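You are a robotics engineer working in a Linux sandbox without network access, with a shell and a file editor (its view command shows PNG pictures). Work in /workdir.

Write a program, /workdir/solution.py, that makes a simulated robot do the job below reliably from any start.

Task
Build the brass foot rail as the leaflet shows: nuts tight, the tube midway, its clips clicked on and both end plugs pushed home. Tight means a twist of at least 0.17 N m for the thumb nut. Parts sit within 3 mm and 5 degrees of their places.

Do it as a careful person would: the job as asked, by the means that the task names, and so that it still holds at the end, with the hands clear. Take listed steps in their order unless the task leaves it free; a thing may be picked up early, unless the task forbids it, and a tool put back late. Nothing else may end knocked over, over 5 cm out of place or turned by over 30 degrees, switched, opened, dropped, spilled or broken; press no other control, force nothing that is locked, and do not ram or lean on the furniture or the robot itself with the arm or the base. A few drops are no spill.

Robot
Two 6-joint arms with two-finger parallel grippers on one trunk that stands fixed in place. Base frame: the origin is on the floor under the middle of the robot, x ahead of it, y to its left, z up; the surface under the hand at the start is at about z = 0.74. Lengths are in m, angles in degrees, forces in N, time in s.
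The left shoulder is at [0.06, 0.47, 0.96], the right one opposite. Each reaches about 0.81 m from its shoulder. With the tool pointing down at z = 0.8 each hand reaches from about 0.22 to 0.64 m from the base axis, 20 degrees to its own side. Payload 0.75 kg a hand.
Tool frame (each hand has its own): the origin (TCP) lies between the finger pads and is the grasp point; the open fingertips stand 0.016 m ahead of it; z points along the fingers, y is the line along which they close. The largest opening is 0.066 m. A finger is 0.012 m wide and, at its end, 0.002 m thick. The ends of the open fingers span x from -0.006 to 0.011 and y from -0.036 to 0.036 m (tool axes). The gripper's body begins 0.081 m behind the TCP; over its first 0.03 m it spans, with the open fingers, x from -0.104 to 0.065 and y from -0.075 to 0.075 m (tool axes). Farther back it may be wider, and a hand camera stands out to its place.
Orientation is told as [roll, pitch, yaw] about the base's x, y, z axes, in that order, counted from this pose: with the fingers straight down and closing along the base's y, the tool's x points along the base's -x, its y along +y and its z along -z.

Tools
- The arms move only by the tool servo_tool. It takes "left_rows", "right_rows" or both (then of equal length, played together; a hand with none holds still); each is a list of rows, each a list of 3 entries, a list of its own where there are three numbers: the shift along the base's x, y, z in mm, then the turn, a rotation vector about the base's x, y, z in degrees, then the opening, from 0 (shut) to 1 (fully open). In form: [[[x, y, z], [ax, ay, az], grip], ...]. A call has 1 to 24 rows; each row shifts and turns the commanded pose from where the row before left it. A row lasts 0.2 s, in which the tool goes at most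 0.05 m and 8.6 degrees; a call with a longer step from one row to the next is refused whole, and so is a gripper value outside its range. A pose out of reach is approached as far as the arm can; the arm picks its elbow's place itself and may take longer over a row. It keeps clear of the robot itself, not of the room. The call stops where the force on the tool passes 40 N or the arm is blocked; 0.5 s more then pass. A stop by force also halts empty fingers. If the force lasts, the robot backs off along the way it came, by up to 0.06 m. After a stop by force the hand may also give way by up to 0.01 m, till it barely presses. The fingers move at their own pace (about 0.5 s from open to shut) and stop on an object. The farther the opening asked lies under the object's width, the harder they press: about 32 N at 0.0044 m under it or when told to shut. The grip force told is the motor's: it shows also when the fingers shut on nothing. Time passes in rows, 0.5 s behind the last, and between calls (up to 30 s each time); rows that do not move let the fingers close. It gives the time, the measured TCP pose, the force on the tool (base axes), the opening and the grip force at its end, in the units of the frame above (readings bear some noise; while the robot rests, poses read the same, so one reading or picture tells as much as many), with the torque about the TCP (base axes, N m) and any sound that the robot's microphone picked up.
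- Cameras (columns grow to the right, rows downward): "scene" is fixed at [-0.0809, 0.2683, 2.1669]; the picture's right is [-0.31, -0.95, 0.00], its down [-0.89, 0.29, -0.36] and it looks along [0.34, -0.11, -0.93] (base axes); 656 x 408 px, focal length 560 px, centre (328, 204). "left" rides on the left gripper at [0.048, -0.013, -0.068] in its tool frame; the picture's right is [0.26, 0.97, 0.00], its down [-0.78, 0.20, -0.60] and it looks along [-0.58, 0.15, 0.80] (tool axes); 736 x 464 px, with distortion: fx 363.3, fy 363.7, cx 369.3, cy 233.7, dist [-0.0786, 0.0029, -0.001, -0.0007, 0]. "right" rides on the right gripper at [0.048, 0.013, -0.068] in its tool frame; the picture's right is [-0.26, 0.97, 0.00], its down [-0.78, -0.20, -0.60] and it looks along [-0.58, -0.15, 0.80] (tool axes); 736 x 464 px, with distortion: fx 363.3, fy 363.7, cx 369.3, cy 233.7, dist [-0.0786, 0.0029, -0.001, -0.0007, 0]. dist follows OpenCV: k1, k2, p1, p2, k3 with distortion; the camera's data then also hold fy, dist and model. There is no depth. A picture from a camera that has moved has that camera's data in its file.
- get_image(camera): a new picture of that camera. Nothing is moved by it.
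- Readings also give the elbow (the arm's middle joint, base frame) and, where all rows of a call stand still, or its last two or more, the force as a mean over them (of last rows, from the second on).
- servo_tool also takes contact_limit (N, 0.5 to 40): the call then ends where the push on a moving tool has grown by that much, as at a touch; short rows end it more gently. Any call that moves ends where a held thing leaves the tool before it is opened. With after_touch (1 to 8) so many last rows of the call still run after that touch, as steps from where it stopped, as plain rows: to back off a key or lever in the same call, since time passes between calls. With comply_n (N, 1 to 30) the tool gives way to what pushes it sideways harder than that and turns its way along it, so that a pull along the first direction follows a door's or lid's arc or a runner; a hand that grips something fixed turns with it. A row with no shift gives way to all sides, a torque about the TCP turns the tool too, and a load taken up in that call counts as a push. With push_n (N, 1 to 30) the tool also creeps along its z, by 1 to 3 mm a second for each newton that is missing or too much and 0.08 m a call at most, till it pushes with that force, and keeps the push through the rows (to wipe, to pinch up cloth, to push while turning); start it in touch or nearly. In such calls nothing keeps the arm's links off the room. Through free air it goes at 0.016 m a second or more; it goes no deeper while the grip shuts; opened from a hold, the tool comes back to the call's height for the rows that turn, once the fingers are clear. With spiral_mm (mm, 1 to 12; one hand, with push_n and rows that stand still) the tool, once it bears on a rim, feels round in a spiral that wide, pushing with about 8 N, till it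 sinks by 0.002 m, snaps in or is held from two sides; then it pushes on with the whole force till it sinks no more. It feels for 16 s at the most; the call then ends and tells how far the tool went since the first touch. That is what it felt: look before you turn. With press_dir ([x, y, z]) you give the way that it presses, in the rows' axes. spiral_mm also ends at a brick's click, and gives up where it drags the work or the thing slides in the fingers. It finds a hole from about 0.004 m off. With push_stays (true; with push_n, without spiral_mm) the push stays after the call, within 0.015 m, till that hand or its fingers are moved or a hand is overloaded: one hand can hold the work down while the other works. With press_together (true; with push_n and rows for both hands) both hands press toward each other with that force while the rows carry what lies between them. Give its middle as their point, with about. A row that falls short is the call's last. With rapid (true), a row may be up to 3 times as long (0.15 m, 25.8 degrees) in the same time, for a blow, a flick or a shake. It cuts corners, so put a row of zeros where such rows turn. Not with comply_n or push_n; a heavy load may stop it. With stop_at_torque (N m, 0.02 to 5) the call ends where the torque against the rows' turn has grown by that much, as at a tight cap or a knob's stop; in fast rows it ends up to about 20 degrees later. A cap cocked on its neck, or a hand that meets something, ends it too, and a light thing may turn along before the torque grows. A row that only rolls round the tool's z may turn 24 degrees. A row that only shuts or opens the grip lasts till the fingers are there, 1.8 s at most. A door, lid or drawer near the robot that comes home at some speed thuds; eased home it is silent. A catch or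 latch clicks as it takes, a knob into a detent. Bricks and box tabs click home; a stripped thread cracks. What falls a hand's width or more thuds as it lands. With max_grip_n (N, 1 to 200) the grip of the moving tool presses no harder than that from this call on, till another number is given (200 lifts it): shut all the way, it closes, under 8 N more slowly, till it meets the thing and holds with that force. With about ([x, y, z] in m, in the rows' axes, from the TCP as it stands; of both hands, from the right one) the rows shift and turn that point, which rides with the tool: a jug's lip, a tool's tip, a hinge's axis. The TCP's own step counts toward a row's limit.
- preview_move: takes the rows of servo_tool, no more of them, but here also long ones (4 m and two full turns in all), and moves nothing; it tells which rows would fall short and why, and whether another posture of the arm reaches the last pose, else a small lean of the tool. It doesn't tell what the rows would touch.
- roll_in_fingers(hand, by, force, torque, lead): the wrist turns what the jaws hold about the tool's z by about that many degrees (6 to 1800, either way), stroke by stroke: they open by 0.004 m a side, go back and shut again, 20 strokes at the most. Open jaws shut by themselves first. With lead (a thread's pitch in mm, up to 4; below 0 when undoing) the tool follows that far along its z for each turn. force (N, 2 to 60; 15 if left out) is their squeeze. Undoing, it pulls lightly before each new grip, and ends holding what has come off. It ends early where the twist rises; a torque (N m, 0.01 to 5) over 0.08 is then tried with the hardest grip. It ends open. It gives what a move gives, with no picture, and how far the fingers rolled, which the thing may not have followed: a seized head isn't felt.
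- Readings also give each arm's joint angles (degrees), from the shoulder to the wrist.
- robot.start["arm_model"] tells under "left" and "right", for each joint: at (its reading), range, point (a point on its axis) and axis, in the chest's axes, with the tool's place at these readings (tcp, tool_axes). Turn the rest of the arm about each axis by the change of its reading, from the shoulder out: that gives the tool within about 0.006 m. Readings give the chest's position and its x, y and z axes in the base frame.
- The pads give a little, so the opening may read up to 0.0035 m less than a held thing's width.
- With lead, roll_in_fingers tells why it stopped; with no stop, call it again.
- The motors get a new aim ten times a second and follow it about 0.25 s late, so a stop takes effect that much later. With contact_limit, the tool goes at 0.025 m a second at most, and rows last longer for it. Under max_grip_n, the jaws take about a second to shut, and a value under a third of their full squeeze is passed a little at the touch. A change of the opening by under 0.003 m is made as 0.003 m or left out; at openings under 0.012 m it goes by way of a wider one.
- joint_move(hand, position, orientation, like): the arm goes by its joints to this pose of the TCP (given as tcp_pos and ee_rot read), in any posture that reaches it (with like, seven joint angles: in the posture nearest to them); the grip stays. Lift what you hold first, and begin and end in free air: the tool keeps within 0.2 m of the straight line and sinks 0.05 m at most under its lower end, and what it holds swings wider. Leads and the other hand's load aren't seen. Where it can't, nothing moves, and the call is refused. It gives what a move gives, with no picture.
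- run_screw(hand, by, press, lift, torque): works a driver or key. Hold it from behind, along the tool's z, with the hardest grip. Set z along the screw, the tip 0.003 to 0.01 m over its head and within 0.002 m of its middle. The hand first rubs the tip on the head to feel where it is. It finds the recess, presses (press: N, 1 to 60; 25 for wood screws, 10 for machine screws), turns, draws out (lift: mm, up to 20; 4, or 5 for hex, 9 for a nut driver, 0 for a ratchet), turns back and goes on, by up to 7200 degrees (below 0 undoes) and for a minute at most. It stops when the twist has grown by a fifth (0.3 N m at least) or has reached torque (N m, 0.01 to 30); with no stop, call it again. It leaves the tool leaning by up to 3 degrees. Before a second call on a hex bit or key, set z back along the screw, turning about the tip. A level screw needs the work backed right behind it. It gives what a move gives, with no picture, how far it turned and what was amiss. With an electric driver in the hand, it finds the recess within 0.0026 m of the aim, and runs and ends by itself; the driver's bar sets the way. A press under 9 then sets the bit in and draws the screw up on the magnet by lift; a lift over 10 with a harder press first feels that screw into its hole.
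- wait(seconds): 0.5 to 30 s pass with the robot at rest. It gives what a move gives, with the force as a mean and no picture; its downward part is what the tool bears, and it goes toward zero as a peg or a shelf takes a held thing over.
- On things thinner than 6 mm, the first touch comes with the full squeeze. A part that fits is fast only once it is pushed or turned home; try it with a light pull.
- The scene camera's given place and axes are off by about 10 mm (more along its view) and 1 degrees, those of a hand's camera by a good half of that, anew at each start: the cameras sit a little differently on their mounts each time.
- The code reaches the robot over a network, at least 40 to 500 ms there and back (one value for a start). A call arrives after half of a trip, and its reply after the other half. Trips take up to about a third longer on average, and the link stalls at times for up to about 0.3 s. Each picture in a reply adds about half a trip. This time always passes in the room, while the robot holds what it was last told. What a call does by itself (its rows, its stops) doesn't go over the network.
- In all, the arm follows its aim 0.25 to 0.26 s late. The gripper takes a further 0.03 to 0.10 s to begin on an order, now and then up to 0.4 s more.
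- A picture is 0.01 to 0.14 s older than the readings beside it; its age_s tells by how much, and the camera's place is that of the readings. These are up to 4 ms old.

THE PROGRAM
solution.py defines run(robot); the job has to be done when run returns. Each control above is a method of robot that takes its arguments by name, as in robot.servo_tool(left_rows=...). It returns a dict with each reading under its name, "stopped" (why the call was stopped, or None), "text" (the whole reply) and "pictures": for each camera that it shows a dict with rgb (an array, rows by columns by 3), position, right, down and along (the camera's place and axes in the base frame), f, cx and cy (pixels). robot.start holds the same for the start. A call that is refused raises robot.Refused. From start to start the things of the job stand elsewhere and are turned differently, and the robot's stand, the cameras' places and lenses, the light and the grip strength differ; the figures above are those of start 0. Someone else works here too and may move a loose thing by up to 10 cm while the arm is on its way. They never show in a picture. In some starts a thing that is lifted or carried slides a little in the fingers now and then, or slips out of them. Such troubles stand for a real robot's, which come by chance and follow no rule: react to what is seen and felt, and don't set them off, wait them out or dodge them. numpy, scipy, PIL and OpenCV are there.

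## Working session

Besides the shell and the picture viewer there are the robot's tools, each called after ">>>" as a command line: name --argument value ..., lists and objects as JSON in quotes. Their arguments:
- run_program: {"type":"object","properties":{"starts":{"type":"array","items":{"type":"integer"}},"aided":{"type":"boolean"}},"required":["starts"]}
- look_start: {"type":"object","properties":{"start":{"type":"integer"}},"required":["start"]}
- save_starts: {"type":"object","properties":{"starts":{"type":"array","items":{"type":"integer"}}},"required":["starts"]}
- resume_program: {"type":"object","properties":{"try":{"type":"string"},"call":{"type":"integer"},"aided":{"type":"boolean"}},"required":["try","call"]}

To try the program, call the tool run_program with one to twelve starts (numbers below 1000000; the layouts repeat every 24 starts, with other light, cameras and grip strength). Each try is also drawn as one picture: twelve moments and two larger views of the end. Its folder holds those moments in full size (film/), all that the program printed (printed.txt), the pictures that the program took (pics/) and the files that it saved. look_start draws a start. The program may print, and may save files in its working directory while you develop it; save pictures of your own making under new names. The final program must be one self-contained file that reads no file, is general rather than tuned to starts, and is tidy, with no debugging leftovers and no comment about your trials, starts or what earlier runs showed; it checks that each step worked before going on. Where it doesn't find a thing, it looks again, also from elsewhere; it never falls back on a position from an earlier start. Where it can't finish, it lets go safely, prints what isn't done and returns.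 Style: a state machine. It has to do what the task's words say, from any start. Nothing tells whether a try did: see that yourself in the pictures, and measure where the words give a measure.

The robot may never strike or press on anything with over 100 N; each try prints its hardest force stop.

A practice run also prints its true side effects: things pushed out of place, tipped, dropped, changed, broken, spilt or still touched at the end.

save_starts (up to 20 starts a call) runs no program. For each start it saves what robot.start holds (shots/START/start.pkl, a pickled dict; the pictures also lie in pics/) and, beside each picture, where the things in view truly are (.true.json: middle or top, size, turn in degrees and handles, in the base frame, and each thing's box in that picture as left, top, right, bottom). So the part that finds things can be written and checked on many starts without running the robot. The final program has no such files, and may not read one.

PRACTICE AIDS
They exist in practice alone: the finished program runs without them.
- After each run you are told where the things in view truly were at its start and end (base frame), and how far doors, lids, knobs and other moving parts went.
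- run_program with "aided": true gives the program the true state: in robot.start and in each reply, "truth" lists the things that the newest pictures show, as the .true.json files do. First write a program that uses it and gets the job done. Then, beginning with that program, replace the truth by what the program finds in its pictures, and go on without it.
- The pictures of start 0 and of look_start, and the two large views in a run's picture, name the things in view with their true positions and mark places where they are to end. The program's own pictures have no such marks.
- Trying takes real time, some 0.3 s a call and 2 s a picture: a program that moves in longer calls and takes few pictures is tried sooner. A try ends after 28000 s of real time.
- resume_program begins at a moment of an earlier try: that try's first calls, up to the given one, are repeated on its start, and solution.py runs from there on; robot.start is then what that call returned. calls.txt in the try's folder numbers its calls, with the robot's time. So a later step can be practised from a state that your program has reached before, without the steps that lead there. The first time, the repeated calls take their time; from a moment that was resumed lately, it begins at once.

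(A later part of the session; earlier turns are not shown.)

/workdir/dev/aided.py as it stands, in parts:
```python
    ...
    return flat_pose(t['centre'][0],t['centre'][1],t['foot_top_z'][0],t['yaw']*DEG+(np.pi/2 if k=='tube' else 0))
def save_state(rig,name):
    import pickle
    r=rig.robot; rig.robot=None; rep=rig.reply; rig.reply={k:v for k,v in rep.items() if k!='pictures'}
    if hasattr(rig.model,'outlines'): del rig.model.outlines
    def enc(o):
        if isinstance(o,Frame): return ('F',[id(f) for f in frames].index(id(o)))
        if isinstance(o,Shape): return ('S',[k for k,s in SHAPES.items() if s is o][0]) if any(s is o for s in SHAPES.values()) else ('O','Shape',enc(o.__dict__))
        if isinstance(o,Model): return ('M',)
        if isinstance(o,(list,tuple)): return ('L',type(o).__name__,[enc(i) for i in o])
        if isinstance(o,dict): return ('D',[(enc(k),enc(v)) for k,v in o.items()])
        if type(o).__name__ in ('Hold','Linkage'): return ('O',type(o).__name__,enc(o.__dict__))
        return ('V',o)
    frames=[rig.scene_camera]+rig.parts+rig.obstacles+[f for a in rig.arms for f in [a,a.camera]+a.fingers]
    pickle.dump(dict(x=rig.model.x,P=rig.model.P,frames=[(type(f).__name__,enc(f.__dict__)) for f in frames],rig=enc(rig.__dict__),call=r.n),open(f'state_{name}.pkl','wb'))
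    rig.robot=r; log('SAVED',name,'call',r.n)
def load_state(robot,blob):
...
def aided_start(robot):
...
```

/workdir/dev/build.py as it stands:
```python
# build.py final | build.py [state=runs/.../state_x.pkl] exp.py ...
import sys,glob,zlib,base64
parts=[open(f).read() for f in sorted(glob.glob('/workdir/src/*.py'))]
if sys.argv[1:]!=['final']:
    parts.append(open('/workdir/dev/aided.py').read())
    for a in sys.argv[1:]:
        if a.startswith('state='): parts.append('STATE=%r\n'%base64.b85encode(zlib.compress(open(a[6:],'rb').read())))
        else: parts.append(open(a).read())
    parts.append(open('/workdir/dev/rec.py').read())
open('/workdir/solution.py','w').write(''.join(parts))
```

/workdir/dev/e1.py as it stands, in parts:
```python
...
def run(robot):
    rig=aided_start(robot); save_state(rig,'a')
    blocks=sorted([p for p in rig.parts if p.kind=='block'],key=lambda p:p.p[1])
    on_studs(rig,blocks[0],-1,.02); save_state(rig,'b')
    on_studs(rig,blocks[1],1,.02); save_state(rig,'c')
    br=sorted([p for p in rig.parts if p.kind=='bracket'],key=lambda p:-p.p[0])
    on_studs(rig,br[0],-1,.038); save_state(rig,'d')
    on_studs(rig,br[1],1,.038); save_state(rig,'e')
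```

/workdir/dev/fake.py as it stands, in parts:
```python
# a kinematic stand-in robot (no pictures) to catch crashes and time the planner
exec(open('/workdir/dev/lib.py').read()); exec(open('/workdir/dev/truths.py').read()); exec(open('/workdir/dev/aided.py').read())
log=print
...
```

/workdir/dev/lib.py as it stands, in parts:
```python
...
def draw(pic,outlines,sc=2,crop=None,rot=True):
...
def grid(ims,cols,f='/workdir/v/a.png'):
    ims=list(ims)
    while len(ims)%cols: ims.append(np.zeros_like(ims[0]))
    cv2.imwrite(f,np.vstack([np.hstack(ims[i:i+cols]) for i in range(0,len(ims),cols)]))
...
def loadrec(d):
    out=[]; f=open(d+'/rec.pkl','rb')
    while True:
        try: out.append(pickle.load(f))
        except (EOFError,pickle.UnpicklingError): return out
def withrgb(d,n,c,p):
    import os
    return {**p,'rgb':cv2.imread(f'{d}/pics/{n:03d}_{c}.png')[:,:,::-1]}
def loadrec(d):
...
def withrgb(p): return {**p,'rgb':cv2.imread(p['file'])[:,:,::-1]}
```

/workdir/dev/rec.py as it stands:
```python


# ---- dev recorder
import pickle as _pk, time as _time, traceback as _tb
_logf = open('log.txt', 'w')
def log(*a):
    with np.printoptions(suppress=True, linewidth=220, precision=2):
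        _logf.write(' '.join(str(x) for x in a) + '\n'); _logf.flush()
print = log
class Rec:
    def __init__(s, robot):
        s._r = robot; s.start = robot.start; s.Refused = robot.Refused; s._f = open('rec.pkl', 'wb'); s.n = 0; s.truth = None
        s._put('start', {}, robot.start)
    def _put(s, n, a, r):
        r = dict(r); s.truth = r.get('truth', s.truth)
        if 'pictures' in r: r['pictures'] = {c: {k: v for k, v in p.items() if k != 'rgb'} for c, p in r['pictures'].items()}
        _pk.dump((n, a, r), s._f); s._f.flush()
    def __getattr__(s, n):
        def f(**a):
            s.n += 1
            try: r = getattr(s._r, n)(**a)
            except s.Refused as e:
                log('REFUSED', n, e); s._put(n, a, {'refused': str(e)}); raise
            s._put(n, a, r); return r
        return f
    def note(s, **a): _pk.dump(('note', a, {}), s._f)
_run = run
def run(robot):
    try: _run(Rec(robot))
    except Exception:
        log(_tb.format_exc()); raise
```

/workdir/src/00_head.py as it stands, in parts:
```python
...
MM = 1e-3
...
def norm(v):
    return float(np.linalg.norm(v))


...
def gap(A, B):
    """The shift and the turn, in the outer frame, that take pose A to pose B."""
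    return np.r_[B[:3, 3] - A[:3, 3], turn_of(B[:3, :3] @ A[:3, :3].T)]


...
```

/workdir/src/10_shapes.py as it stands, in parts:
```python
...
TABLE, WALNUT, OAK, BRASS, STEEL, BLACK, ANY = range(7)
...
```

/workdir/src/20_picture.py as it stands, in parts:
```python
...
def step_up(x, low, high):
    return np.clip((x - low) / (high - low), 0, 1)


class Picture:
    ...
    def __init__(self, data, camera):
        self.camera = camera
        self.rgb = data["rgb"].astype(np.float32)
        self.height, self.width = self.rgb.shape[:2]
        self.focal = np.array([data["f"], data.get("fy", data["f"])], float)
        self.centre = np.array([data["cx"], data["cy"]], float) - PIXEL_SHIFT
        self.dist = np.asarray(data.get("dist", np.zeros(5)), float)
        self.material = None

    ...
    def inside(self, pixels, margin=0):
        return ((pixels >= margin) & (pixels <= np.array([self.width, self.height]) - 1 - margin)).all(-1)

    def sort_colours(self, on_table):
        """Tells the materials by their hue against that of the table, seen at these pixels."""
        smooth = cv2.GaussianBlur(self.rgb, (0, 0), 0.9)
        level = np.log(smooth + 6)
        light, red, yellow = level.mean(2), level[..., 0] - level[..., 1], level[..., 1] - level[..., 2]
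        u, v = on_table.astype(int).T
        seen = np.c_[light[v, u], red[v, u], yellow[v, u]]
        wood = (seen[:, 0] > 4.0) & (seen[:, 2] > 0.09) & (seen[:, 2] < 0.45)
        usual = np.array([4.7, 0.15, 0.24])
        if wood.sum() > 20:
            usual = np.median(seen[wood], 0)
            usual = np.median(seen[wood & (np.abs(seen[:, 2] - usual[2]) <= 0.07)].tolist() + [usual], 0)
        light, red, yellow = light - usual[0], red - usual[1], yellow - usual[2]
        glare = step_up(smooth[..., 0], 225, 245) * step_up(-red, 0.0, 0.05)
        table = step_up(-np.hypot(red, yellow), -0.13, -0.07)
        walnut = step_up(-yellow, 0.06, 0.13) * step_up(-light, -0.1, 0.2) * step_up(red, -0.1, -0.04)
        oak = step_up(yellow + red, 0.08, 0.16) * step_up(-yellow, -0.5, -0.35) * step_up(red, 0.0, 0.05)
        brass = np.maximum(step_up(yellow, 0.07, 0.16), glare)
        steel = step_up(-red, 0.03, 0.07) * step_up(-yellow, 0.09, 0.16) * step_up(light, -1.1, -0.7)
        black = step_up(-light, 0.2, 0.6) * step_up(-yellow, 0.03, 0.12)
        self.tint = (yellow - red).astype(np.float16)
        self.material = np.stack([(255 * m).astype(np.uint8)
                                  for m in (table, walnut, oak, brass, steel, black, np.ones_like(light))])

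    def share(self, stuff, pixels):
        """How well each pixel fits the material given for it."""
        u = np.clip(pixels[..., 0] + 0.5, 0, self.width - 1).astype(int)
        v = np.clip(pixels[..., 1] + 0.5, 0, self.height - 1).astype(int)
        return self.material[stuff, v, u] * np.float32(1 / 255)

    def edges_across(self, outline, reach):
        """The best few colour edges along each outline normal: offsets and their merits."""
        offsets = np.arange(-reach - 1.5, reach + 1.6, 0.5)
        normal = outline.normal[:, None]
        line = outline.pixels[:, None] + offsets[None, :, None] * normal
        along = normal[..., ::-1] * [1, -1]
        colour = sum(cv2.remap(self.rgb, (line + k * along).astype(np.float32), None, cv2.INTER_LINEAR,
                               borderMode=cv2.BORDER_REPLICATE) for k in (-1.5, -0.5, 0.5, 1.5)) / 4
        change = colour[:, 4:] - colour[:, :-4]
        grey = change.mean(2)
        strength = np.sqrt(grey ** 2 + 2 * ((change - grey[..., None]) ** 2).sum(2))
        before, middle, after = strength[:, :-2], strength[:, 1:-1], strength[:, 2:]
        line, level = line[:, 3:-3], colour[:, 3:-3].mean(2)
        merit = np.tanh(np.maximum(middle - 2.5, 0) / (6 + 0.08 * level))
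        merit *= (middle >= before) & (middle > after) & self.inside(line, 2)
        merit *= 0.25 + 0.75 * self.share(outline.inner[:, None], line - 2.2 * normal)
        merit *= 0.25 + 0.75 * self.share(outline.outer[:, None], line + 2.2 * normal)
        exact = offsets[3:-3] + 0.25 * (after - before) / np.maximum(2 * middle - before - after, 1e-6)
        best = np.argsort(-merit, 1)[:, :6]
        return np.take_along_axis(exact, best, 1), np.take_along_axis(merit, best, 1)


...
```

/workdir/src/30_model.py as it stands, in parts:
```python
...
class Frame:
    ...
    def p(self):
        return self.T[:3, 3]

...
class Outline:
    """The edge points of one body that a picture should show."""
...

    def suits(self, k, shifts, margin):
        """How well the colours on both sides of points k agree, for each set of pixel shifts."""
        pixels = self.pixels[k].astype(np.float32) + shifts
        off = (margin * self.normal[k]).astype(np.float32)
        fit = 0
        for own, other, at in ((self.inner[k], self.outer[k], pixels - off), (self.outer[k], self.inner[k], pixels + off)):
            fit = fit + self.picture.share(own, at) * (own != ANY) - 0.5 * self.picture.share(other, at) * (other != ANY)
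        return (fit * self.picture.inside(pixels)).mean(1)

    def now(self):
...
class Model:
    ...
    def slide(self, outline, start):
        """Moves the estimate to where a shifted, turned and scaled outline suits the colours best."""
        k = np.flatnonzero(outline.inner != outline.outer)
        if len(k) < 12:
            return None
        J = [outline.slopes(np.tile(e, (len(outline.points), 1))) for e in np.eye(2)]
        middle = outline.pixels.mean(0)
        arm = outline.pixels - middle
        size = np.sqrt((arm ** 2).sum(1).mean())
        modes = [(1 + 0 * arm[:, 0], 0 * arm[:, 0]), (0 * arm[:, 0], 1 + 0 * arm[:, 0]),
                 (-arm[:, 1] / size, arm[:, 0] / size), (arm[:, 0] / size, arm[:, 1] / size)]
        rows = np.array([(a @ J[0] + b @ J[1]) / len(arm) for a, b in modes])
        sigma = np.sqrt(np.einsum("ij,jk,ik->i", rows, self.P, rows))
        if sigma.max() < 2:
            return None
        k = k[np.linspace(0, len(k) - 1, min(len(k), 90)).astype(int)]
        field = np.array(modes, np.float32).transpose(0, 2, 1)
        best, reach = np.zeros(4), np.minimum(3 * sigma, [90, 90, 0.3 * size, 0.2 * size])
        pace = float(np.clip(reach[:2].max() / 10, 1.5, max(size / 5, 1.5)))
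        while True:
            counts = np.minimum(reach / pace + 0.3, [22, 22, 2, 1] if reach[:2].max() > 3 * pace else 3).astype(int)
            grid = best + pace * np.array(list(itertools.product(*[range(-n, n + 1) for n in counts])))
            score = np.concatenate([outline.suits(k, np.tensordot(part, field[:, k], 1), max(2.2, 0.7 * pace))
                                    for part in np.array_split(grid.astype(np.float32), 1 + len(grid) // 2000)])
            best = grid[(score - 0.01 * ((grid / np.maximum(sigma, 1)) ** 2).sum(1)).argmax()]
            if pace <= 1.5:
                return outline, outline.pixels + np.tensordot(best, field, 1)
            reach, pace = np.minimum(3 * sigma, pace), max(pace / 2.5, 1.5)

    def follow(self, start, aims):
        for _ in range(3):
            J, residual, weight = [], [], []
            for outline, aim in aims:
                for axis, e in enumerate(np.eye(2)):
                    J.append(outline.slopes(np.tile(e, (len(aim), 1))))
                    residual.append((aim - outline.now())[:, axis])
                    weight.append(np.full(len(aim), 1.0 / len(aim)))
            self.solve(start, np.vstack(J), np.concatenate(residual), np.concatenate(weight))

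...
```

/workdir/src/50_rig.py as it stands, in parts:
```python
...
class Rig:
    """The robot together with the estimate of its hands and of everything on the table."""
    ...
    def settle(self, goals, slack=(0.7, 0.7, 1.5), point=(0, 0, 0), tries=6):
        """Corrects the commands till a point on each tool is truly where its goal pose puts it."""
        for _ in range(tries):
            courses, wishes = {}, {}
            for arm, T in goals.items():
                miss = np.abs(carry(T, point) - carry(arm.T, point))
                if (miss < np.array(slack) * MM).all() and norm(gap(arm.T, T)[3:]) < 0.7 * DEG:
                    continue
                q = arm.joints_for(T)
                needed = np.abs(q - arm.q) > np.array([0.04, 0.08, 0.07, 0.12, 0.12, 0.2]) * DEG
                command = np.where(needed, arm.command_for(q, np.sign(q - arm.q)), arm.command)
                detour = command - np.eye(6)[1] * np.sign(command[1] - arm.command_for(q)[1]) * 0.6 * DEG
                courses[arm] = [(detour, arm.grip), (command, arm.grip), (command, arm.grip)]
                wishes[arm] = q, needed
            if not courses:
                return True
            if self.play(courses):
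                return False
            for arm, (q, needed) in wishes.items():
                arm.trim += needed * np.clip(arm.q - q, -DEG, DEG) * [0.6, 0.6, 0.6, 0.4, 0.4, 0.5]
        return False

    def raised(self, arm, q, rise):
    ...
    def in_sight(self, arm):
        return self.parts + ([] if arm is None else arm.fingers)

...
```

View /workdir/runs/011_start9/film.png

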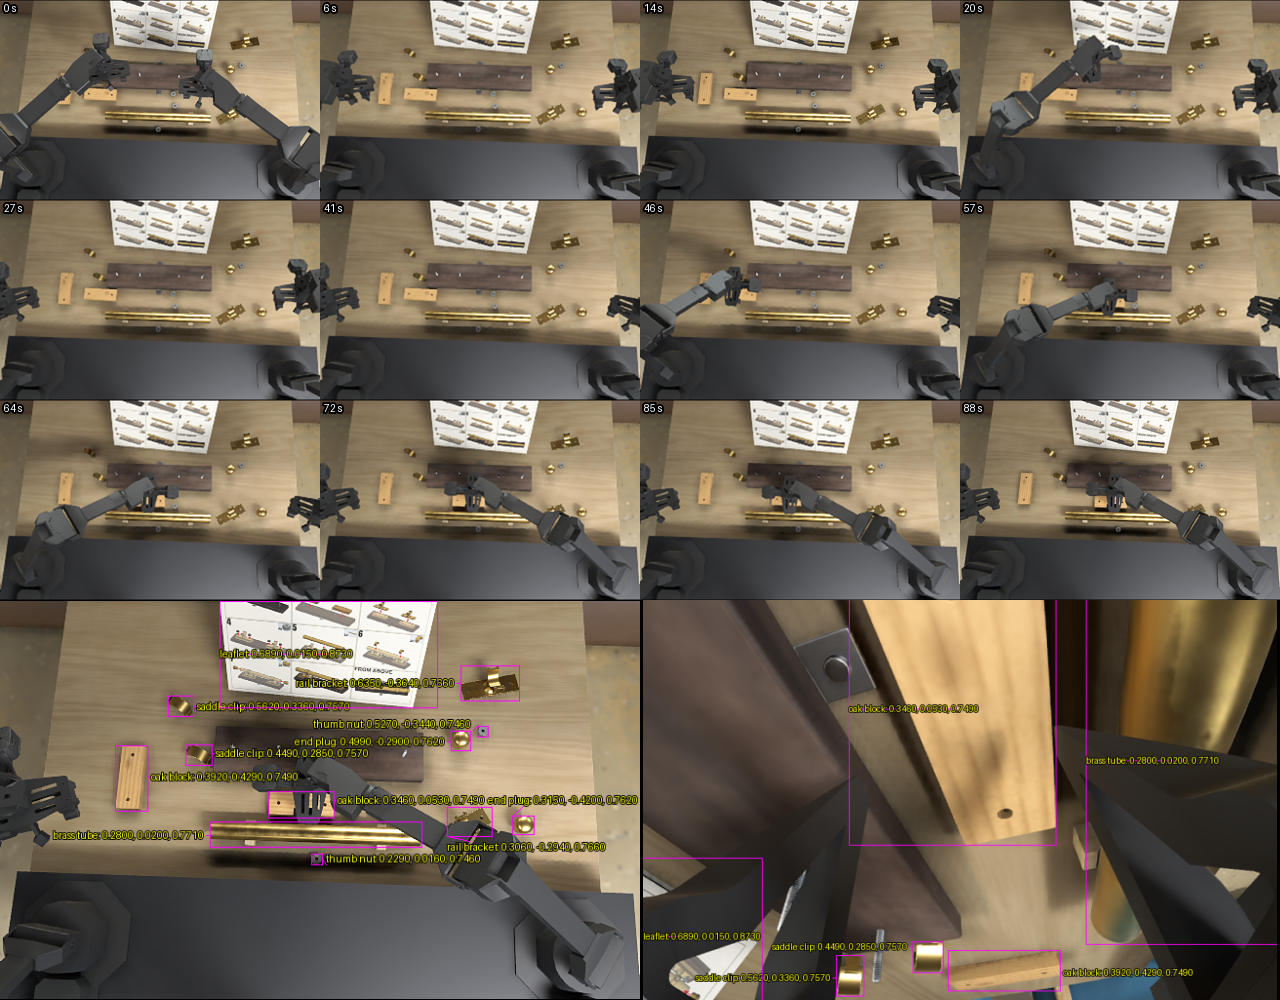

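```bash
cd /workdir; cat > dev/t13.py <<'E'
exec(open('dev/lib.py').read())
d='runs/011_start9'
ims=[cv2.rotate(cv2.imread(f'{d}/pics/{n}.png'),cv2.ROTATE_180) for n in ('038_left','047_left','055_left','059_right')]
grid(ims,2)
R=loadrec(d)
for i,(n,a,r) in enumerate(R):
    if i<30: continue
    if n=='get_image':
        print(i,n,[(t['centre'],t['yaw'],t.get('tilt')) for t in r['truth'] if t['name']=='oak block'])
    else:
        h='left' if 'left_rows' in a else 'right'
        print(i,n,h,len(a.get(h+'_rows',[])),r[h+'_tcp_pos'],r[h+'_ee_rot'],r[h+'_gripper_width'],r[h+'_wrist_force'],r['stopped'])
E
python3 dev/t13.py
```

```text
30 servo_tool right 12 [0.2617, -0.4342, 1.0477] [2.9, 0.1, -19.8] 0.066 [4.7, 1.8, 3.3] None
31 servo_tool left 16 [0.3728, 0.2739, 0.8157] [-1.6, 2.4, -99.4] 0.066 [-4.3, 4.2, 1.8] None
32 get_image [([0.392, 0.429, 0.749], 0.0, 0), ([0.372, 0.273, 0.749], -91.0, 0)]
33 servo_tool left 2 [0.3724, 0.2729, 0.7813] [-1.7, 2.1, -99.5] 0.066 [1.3, 0.1, 2.8] None
34 servo_tool left 2 [0.3723, 0.2732, 0.758] [-2.0, 2.1, -99.6] 0.066 [-4.7, 2.2, 3.0] None
35 servo_tool left 3 [0.3737, 0.2735, 0.76] [-1.7, 2.0, -99.7] 0.066 [0.7, -1.5, -6.3] None
36 servo_tool left 2 [0.3739, 0.2732, 0.7604] [-1.7, 1.9, -99.8] 0.049 [1.2, -1.1, 0.1] None
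37 servo_tool left 6 [0.376, 0.2738, 0.8116] [-1.8, 2.4, -99.8] 0.049 [0.0, 1.3, -5.9] None
38 servo_tool left 10 [0.3518, 0.063, 0.79] [-0.7, 3.0, -98.0] 0.049 [-7.4, 9.6, 1.4] None
39 get_image [([0.392, 0.429, 0.749], 0.0, 0), ([0.349, 0.061, 0.779], -90.0, 0)]
40 servo_tool left 3 [0.3514, 0.0649, 0.7696] [-0.8, 3.1, -98.1] 0.049 [-2.9, 2.4, 2.3] None
41 servo_tool left 3 [0.3527, 0.063, 0.7718] [-0.5, 2.8, -98.2] 0.049 [0.5, -1.5, -5.9] None
42 servo_tool left 6 [0.3542, 0.064, 0.76] [-0.5, 3.0, -98.2] 0.049 [-1.1, 1.1, 5.0] None
43 servo_tool left 2 [0.3543, 0.0646, 0.7589] [-0.5, 3.0, -98.2] 0.066 [1.1, -2.1, 2.8] None
44 servo_tool left 6 [0.3555, 0.064, 0.8186] [-0.5, 3.2, -98.0] 0.066 [-1.2, -0.8, -5.2] None
45 get_image [([0.392, 0.429, 0.749], 0.0, 0), ([0.351, 0.062, 0.749], -90.0, 0)]
46 servo_tool left 14 [0.2602, 0.4435, 1.0445] [2.4, 0.9, 12.5] 0.066 [5.0, -0.6, 2.9] None
47 servo_tool right 19 [0.3546, 0.0574, 0.8169] [1.7, -14.1, 89.6] 0.066 [-7.8, -13.2, 1.6] None
48 get_image [([0.392, 0.429, 0.749], 0.0, 0), ([0.351, 0.062, 0.749], -90.0, 0)]
49 servo_tool right 2 [0.3573, 0.0613, 0.7821] [1.6, -13.9, 89.8] 0.066 [-7.3, -14.0, 2.8] None
50 servo_tool right 3 [0.3572, 0.0606, 0.7817] [1.6, -13.7, 90.0] 0.066 [2.5, 2.9, -3.1] None
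51 servo_tool right 3 [0.3563, 0.0595, 0.7806] [1.8, -13.5, 89.9] 0.066 [3.0, 3.7, -4.9] None
52 servo_tool right 3 [0.3584, 0.0623, 0.7861] [1.1, -14.5, 90.0] 0.066 [9.5, 15.6, -5.1] None
53 servo_tool right 3 [0.3614, 0.0686, 0.7807] [0.8, -15.2, 90.0] 0.066 [-6.9, -13.6, 12.3] None
54 servo_tool right 3 [0.363, 0.0718, 0.7809] [0.5, -15.8, 89.9] 0.066 [3.9, 4.0, 11.1] None
55 servo_tool right 3 [0.3629, 0.0718, 0.7809] [0.5, -15.8, 89.9] 0.066 [5.9, 7.0, 13.8] None
56 servo_tool right 3 [0.3629, 0.0718, 0.7808] [0.5, -15.9, 89.7] 0.0658 [6.3, 6.8, 19.8] None
57 servo_tool right 3 [0.3629, 0.0718, 0.7807] [0.5, -16.0, 89.6] 0.0658 [7.3, 10.1, 24.1] None
58 servo_tool right 2 [0.3526, 0.0748, 0.7803] [0.7, -15.5, 90.5] 0.0 [0.5, 0.7, 25.2] None
59 servo_tool right 2 [0.3685, 0.0697, 0.7809] [0.1, -16.1, 89.1] 0.0643 [8.4, 8.8, 22.6] None
60 servo_tool right 5 [0.3562, 0.0499, 0.8001] [2.0, -12.9, 89.3] 0.0655 [8.7, 15.5, -2.8] None
```

View /workdir/v/a.png

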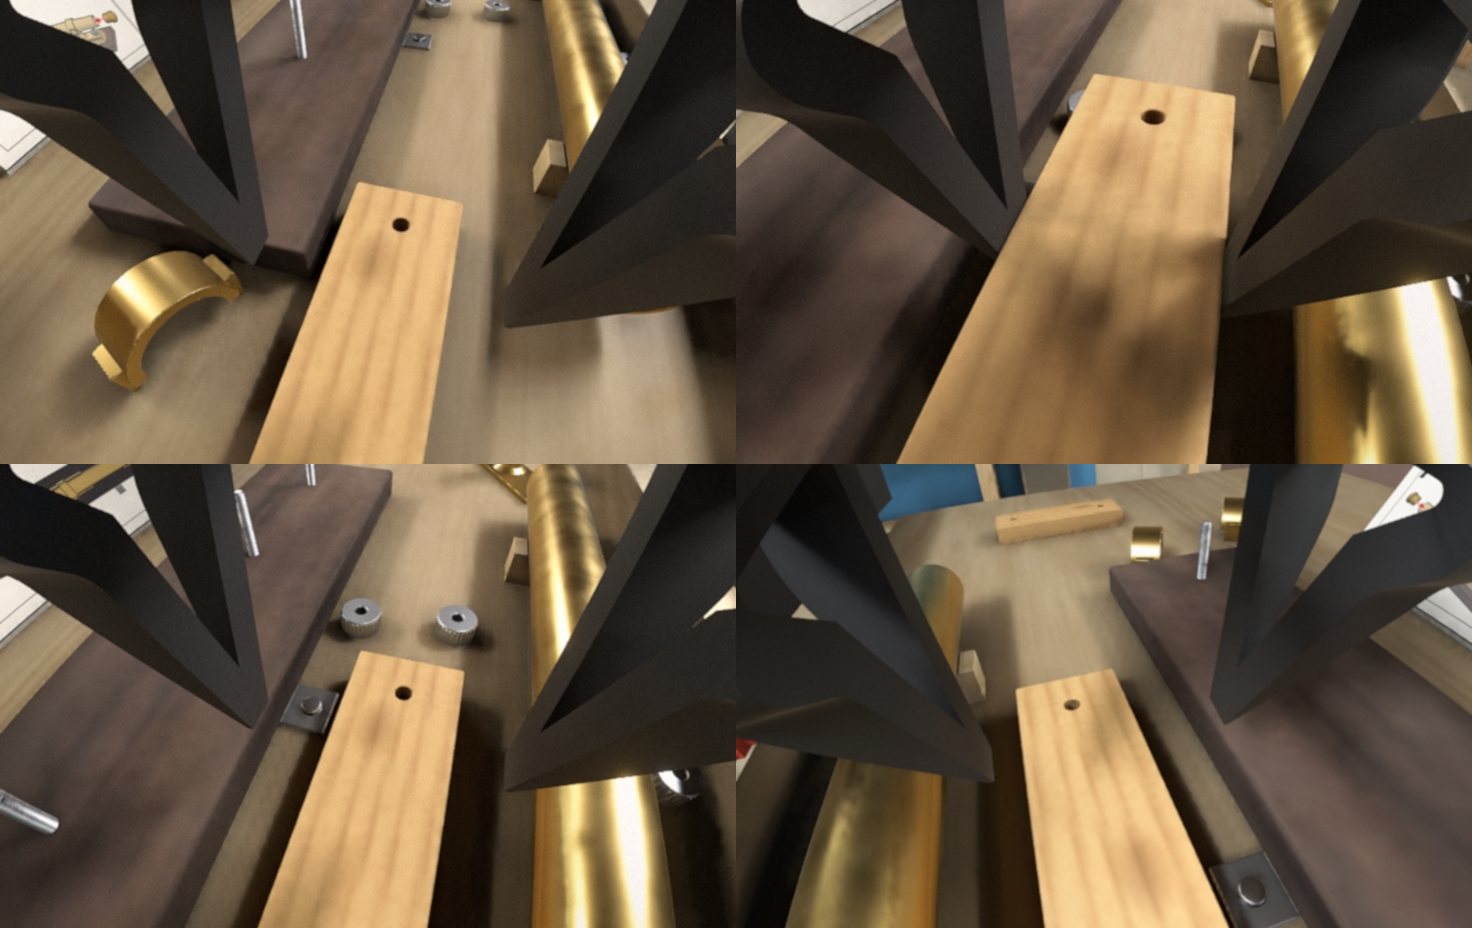

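```bash
cd /workdir; cat > dev/replay.py <<'E'
# replay.py RUNDIR [exp.py ...]: runs the current src + experiment on the recorded replies; MEAS list gets (call, picture, outlines, found)
import sys,os,glob,pickle
os.makedirs('/tmp/rp',exist_ok=True)
exec(open('/workdir/dev/lib.py').read())
def log(*a):
    if VERB: print(*a)
VERB=True
class End(Exception): pass
class Replay:
    class Refused(Exception): pass
    def __init__(s,d):
        s.R=[e for e in loadrec(d) if e[0]!='note']; s.n=0; s.i=0; s.truth=None; s.start=s.fix(s.R[0][2])
    def fix(s,r):
        r=dict(r); s.truth=r.get('truth',s.truth)
        if 'pictures' in r: r['pictures']={c:withrgb(p) if p['file'] else p for c,p in r['pictures'].items()}
        return r
    def __getattr__(s,n):
        def f(**a):
            s.n+=1; s.i+=1
            if s.i>=len(s.R) or s.R[s.i][0]!=n: raise End(f'{s.i} {n}')
            if 'refused' in s.R[s.i][2]: raise s.Refused(s.R[s.i][2]['refused'])
            return s.fix(s.R[s.i][2])
        return f
    def note(s,**a): pass
MEAS=[]
def replay(d,files,hook=None,state=None):
    g=globals()
    exec(open('/workdir/dev/aided.py').read(),g)
    if state:
        import zlib,base64; g['STATE']=base64.b85encode(zlib.compress(open(state,'rb').read()))
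    for f in files: exec(compile(open(f).read(),f,'exec'),g)
    g['save_state']=lambda rig,name:None
    rb=Replay(os.path.abspath(d)); old=Rig.measure
    def measure(self,picture,bodies,*a,**k):
        if hook: hook(self,rb,picture,bodies,'before')
        f=old(self,picture,bodies,*a,**k)
        if hook: hook(self,rb,picture,bodies,f)
        return f
    Rig.measure=measure
    try: run(rb)
    except (End,Trouble) as e: print('end',repr(e))
    Rig.measure=old
E
cat > dev/t14.py <<'E'
exec(open('dev/replay.py').read())
ims=[]
def hook(rig,rb,pic,bodies,f):
    if rb.n in (32,39,45,48):
        if f=='before':
            if rb.n==45:
                ims.append(draw(pic,[Outline(pic,b,rig.in_sight(pic.camera.parent),4) for b in bodies],1))
                ims.append(cv2.rotate(np.dstack([pic.material[TABLE],pic.material[OAK],pic.material[WALNUT]]),cv2.ROTATE_180))
        else: ims.append(draw(pic,rig.model.outlines,1))
replay('runs/011_start9',['dev/e1.py'],hook)
grid(ims,2)
E
python3 dev/t14.py | tail -12
```

```text
plan block left 7.28 (array([350.,  60., 740.]), 90.0) time 1.2
grasp block left lean 0 [ 0.  0. 10.] found 0.6291849323744176 shift [ 0.06 -0.01  0.    0.   -0.   -0.11]
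  at [ 0.51  0.28  0.59 -0.04 -0.04 -0.13]
  width 0.049 [ 0.73 -0.01  1.   -0.13 -0.03 -0.23]
  hold [0.4] [-1.57  0.07  0.17  0.04 -0.02 -0.13] width 0.049
put down [ 0.87  0.03 -0.05  0.13 -0.03 -0.07] [-1.1  1.1  5. ]
  seen [0.33268132146444723] [4.81 0.8  0.01 0.   0.   0.27]
plan block right 2.34 None time 0.5
grasp block right lean -12 [ 0.  0. 10.] found 0.2644864180395628 shift [ 0.25 -0.47 -0.03 -0.01  0.01  0.41]
  at [ 5.1   6.13 17.18  1.98 -0.85 -0.46]
  width 0.0 [-5.09  9.07 16.79  1.48 -0.65  0.48]
end Trouble('the grasp missed')
```

View /workdir/v/a.png

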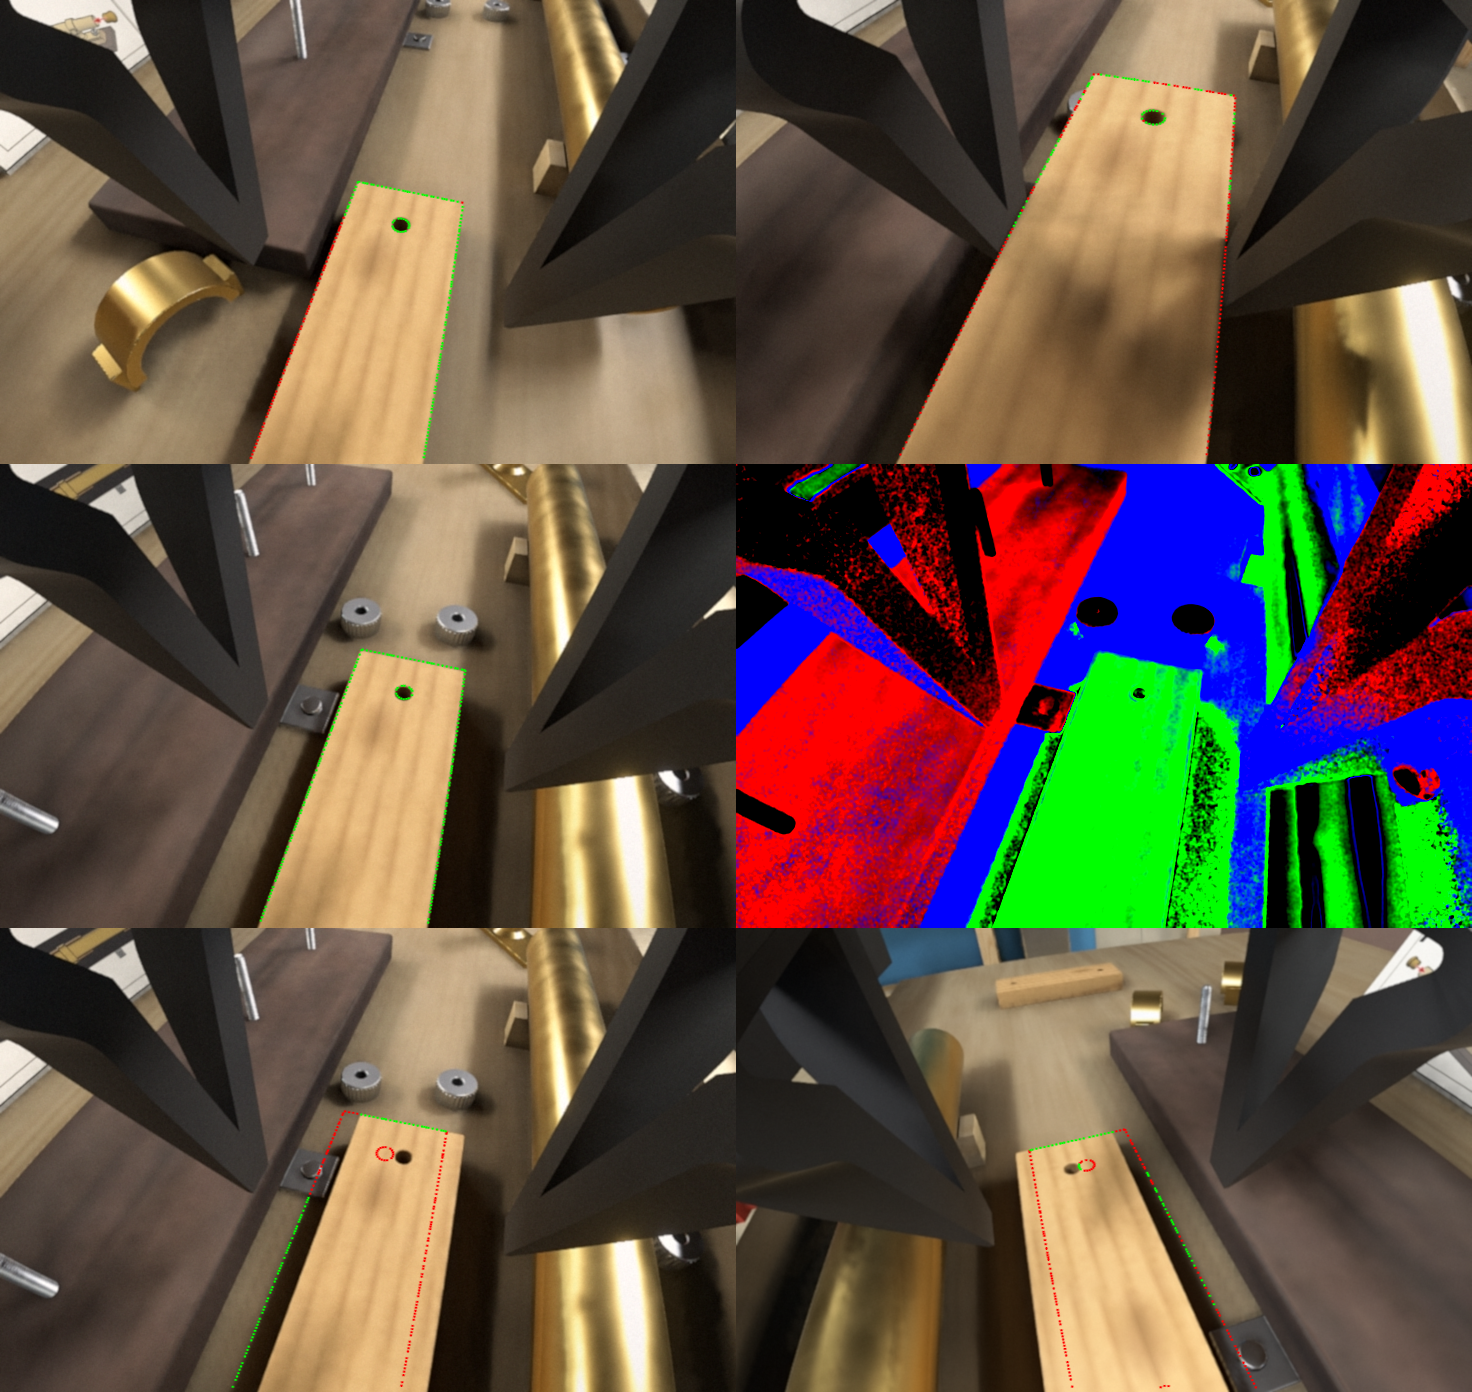

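```bash
cd /workdir; python3 - <<'E'
import re
s=open('src/20_picture.py').read()
s=s.replace("""        table = step_up(-np.hypot(red, yellow), -0.13, -0.07)
        walnut = step_up(-yellow, 0.06, 0.13) * step_up(-light, -0.1, 0.2) * step_up(red, -0.1, -0.04)
        oak = step_up(yellow + red, 0.08, 0.16) * step_up(-yellow, -0.5, -0.35) * step_up(red, 0.0, 0.05)
        brass = np.maximum(step_up(yellow, 0.07, 0.16), glare)
""","""        shadow = step_up(-light, 0.7, 1.2)
        table = np.maximum(step_up(-np.hypot(red, yellow), -0.13, -0.07), 0.7 * shadow)
        walnut = np.maximum(step_up(-yellow, 0.06, 0.13) * step_up(-light, -0.1, 0.2) * step_up(red, -0.1, -0.04),
                            0.7 * shadow)
        oak = step_up(yellow + red, 0.08, 0.16) * step_up(-yellow, -0.5, -0.35) * step_up(red, 0.0, 0.05) * (1 - 0.7 * shadow)
        brass = np.maximum(step_up(yellow, 0.07, 0.16) * (1 - 0.3 * shadow), glare)
""")
s=s.replace("""    def edges_across(self""","""    def edge_maps(self, pace):
        \"\"\"For eight directions across an edge, how clear an edge lies within half a pace of each pixel.\"\"\"
        size = 2 * int(pace / 2) + 1
        if not self.edges:
            smooth = cv2.GaussianBlur(self.rgb, (0, 0), 0.8)
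            slopes = [cv2.Sobel(smooth, -1, *axis, scale=0.25) for axis in ((1, 0), (0, 1))]
            mix = np.float32([[1 / 3, 1, 0.58], [1 / 3, -1, 0.58], [1 / 3, 0, -1.15]])
            u, v = (slope @ mix for slope in slopes)
            uu, uv, vv = ((a * b) @ np.ones(3, np.float32) for a, b in ((u, u), (u, v), (v, v)))
            strength = np.sqrt(np.hypot(uu - vv, 2 * uv))
            clear = np.tanh(np.maximum(strength - 2.5, 0) / (6 + 0.08 * (smooth @ mix[:, 0])))
            clear *= step_up(strength / (cv2.dilate(strength, np.ones((5, 5), np.uint8)) + 1e-3), 0.4, 0.8)
            direction = np.arctan2(2 * uv, uu - vv)
            self.edges[1] = np.array([(255 * clear * step_up(np.cos(direction - np.float32(k * np.pi / 4)), 0.3, 0.85)).astype(np.uint8)
                                      for k in range(8)])
        if size not in self.edges:
            self.edges[size] = np.array([cv2.dilate(m, np.ones((size, size), np.uint8)) for m in self.edges[1]])
        return self.edges[size]

    def edges_across(self""")
s=s.replace("self.material = None","self.material, self.edges = None, {}")
s=s.replace('''    def share(self, stuff, pixels):
        """How well each pixel fits the material given for it."""
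        u = np.clip(pixels[..., 0] + 0.5, 0, self.width - 1).astype(int)
        v = np.clip(pixels[..., 1] + 0.5, 0, self.height - 1).astype(int)
        return self.material[stuff, v, u] * np.float32(1 / 255)
''','''    def share(self, layer, pixels, maps=None):
        """How well each pixel fits the material given for it, or its value in a layer of other maps."""
        u = np.clip(pixels[..., 0] + 0.5, 0, self.width - 1).astype(int)
        v = np.clip(pixels[..., 1] + 0.5, 0, self.height - 1).astype(int)
        return (self.material if maps is None else maps)[layer, v, u] * np.float32(1 / 255)
''')
open('src/20_picture.py','w').write(s)
s=open('src/30_model.py').read()
s=s.replace('''    def suits(self, k, shifts, margin):
        """How well the colours on both sides of points k agree, for each set of pixel shifts."""
        pixels = self.pixels[k].astype(np.float32) + shifts
        off = (margin * self.normal[k]).astype(np.float32)
        fit = 0
        for own, other, at in ((self.inner[k], self.outer[k], pixels - off), (self.outer[k], self.inner[k], pixels + off)):
            fit = fit + self.picture.share(own, at) * (own != ANY) - 0.5 * self.picture.share(other, at) * (other != ANY)
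        return (fit * self.picture.inside(pixels)).mean(1)
''','''    def suits(self, k, shifts, pace):
        """How well the edges at points k and the colours on both their sides agree, for each set of pixel shifts."""
        picture, normal = self.picture, self.normal[k]
        pixels = self.pixels[k].astype(np.float32) + shifts
        off = (max(2.2, 0.7 * pace) * normal).astype(np.float32)
        direction = np.round(np.arctan2(normal[:, 1], normal[:, 0]) * 8 / np.pi).astype(int) % 8
        fit = 2 * picture.share(direction, pixels, picture.edge_maps(pace))
        for own, other, at in ((self.inner[k], self.outer[k], pixels - off), (self.outer[k], self.inner[k], pixels + off)):
            fit = fit + picture.share(own, at) * (own != ANY) - 0.5 * picture.share(other, at) * (other != ANY) * (other != own)
        return (fit * picture.inside(pixels)).mean(1)
''')
old=s[s.index("        k = k[np.linspace(0, len(k) - 1, min(len(k), 90))"):s.index("    def follow")]
new='''        k = k[np.linspace(0, len(k) - 1, min(len(k), 90)).astype(int)]
        field = np.array(modes, np.float32).transpose(0, 2, 1)
        best, reach = np.zeros((1, 4)), np.minimum(3 * sigma, [90, 90, 0.3 * size, 0.2 * size])
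        pace = float(np.clip(reach[:2].max() / 10, 1.5, max(size / 5, 1.5)))
        while True:
            counts = np.minimum(reach / pace + 0.3, [22, 22, 2, 1] if reach[:2].max() > 3 * pace else 2).astype(int)
            steps = pace * np.array(list(itertools.product(*[range(-n, n + 1) for n in counts])))
            grid = (best[:, None] + steps).reshape(-1, 4)
            score = np.concatenate([outline.suits(k, np.tensordot(part, field[:, k], 1), pace)
                                    for part in np.array_split(grid.astype(np.float32), 1 + len(grid) // 2000)])
            score -= 0.015 * ((grid / np.maximum(sigma, 1)) ** 2).sum(1)
            if pace <= 1.5:
                return outline, outline.pixels + np.tensordot(grid[score.argmax()], field, 1)
            best = []
            while len(best) < 3 and score.max() > -9:
                best.append(grid[score.argmax()])
                score[np.abs(grid - best[-1])[:, :2].max(1) < 1.5 * pace] = -9
            best, reach, pace = np.array(best), np.minimum(3 * sigma, pace), max(pace / 2.5, 1.5)

'''
s=s.replace(old,new)
s=s.replace("k = np.flatnonzero(outline.inner != outline.outer)\n        if len(k) < 12:","k = np.flatnonzero(outline.rim | (outline.inner != outline.outer))\n        if len(k) < 12:")
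open('src/30_model.py','w').write(s)
s=open('src/50_rig.py').read()
s=s.replace("""            for arm, (q, needed) in wishes.items():
                arm.trim +=""","""            for arm, (q, needed) in wishes.items():
                if norm(gap(arm.T, goals[arm])[:3]) > 6 * MM:
                    return False
                arm.trim +=""")
open('src/50_rig.py','w').write(s)
E
python3 dev/t14.py | tail -20
```

```text
mount left [0.74 0.31] [ 1.9   3.08 -0.14  0.3   0.04 -0.37]
mount right [0.69 0.48] [ 5.49  0.95 -6.31 -0.95  0.37 -0.14]
cal left [0.8] [ 0.32 -0.1   0.06 -1.72 -2.42 -6.79 -6.2   1.46 -0.47] [461.14  17.89 740.  ]
cal left [0.77] [ 0.45 -0.1  -0.03 -1.72 -2.38 -6.63 -6.91  1.16 -0.37] [461.27  18.33 740.  ]
cal left [0.77] [ 0.56 -0.17  0.15 -1.81 -2.44 -6.48 -6.83  0.97 -0.65] [461.26  18.61 740.  ]
cal right [0.75] [ 0.59  0.12  0.03 -2.77  0.69  1.03  0.79  1.8   0.03] [461.06  17.21 740.  ]
cal right [0.76] [ 0.68  0.11  0.14 -2.73  0.44  1.07  0.84  1.32  0.7 ] [461.06  17.55 740.  ]
cal right [0.76] [ 0.61  0.02  0.36 -2.27  0.5   1.    2.25  1.03  0.2 ] [460.83  17.71 740.  ]
plan block left 7.28 (array([350.,  60., 740.]), 90.0) time 1.2
grasp block left lean 0 [ 0.  0. 10.] found 0.7705481725780805 shift [ 0.06 -0.01  0.    0.   -0.   -0.11]
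  at [ 0.49  0.23  0.52 -0.05 -0.05 -0.14]
  width 0.049 [ 0.71 -0.06  0.94 -0.14 -0.04 -0.24]
  hold [0.57] [-1.59  0.07  0.21  0.05 -0.02 -0.15] width 0.049
put down [ 0.88  0.   -0.06  0.12 -0.03 -0.07] [-1.1  1.1  5. ]
  seen [0.7802989663771678] [ 0.82  0.77  0.03  0.01 -0.    0.05]
plan block right 2.79 None time 0.4
grasp block right lean -12 [ 0.  0. 10.] found 0.7333866884161458 shift [ 0.13 -1.06  0.03 -0.01 -0.    0.21]
  at [ 8.17 -2.08 21.69  0.37 -0.3   0.52]
  width 0.066 [11.13  4.24 16.2   1.07 -0.59  0.45]
end Trouble('the grasp missed')
```

```bash
cd /workdir; python3 - <<'E'
s=open('dev/e1.py').read()
s=s.replace("rig=aided_start(robot); save_state(rig,'a')","rig=load_state(robot,STATE)")
open('dev/e1.py','w').write(s)
E
python3 dev/build.py state=runs/011_start9/state_a.pkl dev/e1.py
```

```text
(no output)
```

>>> resume_program --try "011_start9" --call 30 --aided true

```text
start 9: the program ran to its end; ended at 232 s after 132 calls; force stops 0; side effects: none; picture: runs/012_start9/film.png
truly, at the start (base frame, m): oak block middle [0.392, 0.429, 0.749], turned 0.0 degrees; rail bracket middle [0.635, -0.364, 0.766], turned 103.0 degrees; oak block middle [0.372, 0.273, 0.749], turned -91.0 degrees; rail bracket middle [0.306, -0.294, 0.766], turned 120.0 degrees; brass tube middle [0.28, 0.02, 0.771], turned 180.0 degrees; end plug middle [0.499, -0.29, 0.762], turned -101.0 degrees; end plug middle [0.315, -0.42, 0.762], turned -88.0 degrees; thumb nut middle [0.229, 0.016, 0.746], turned -89.0 degrees; thumb nut middle [0.333, -0.052, 0.746], turned 180.0 degrees; thumb nut middle [0.386, -0.043, 0.746], turned -55.0 degrees; thumb nut middle [0.527, -0.344, 0.746], turned -105.0 degrees; saddle clip middle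 [0.449, 0.285, 0.757], turned -25.0 degrees; saddle clip middle [0.562, 0.336, 0.757], turned 148.0 degrees; leaflet middle [0.689, 0.015, 0.873], turned -94.0 degrees
truly, at the end (base frame, m): oak block middle [0.46, 0.155, 0.771], turned -90.0 degrees; rail bracket middle [0.459, -0.116, 0.807], turned 90.0 degrees; oak block middle [0.459, -0.116, 0.771], turned 90.0 degrees; rail bracket middle [0.46, 0.155, 0.807], turned -90.0 degrees; brass tube middle [0.28, 0.02, 0.771], turned 180.0 degrees; end plug middle [0.499, -0.29, 0.762], turned -101.0 degrees; end plug middle [0.315, -0.42, 0.762], turned -88.0 degrees; thumb nut middle [0.229, 0.016, 0.746], turned -89.0 degrees; thumb nut middle [0.333, -0.052, 0.746], turned 180.0 degrees; thumb nut middle [0.386, -0.043, 0.746], turned -55.0 degrees; thumb nut middle [0.527, -0.344, 0.746], turned -105.0 degrees; saddle clip middle [0.449, 0.285, 0.757], turned -25.0 degrees; saddle clip middle [0.562, 0.336, 0.757], turned 148.0 degrees; leaflet middle [0.689, 0.015, 0.873], turned -94.0 degrees
```

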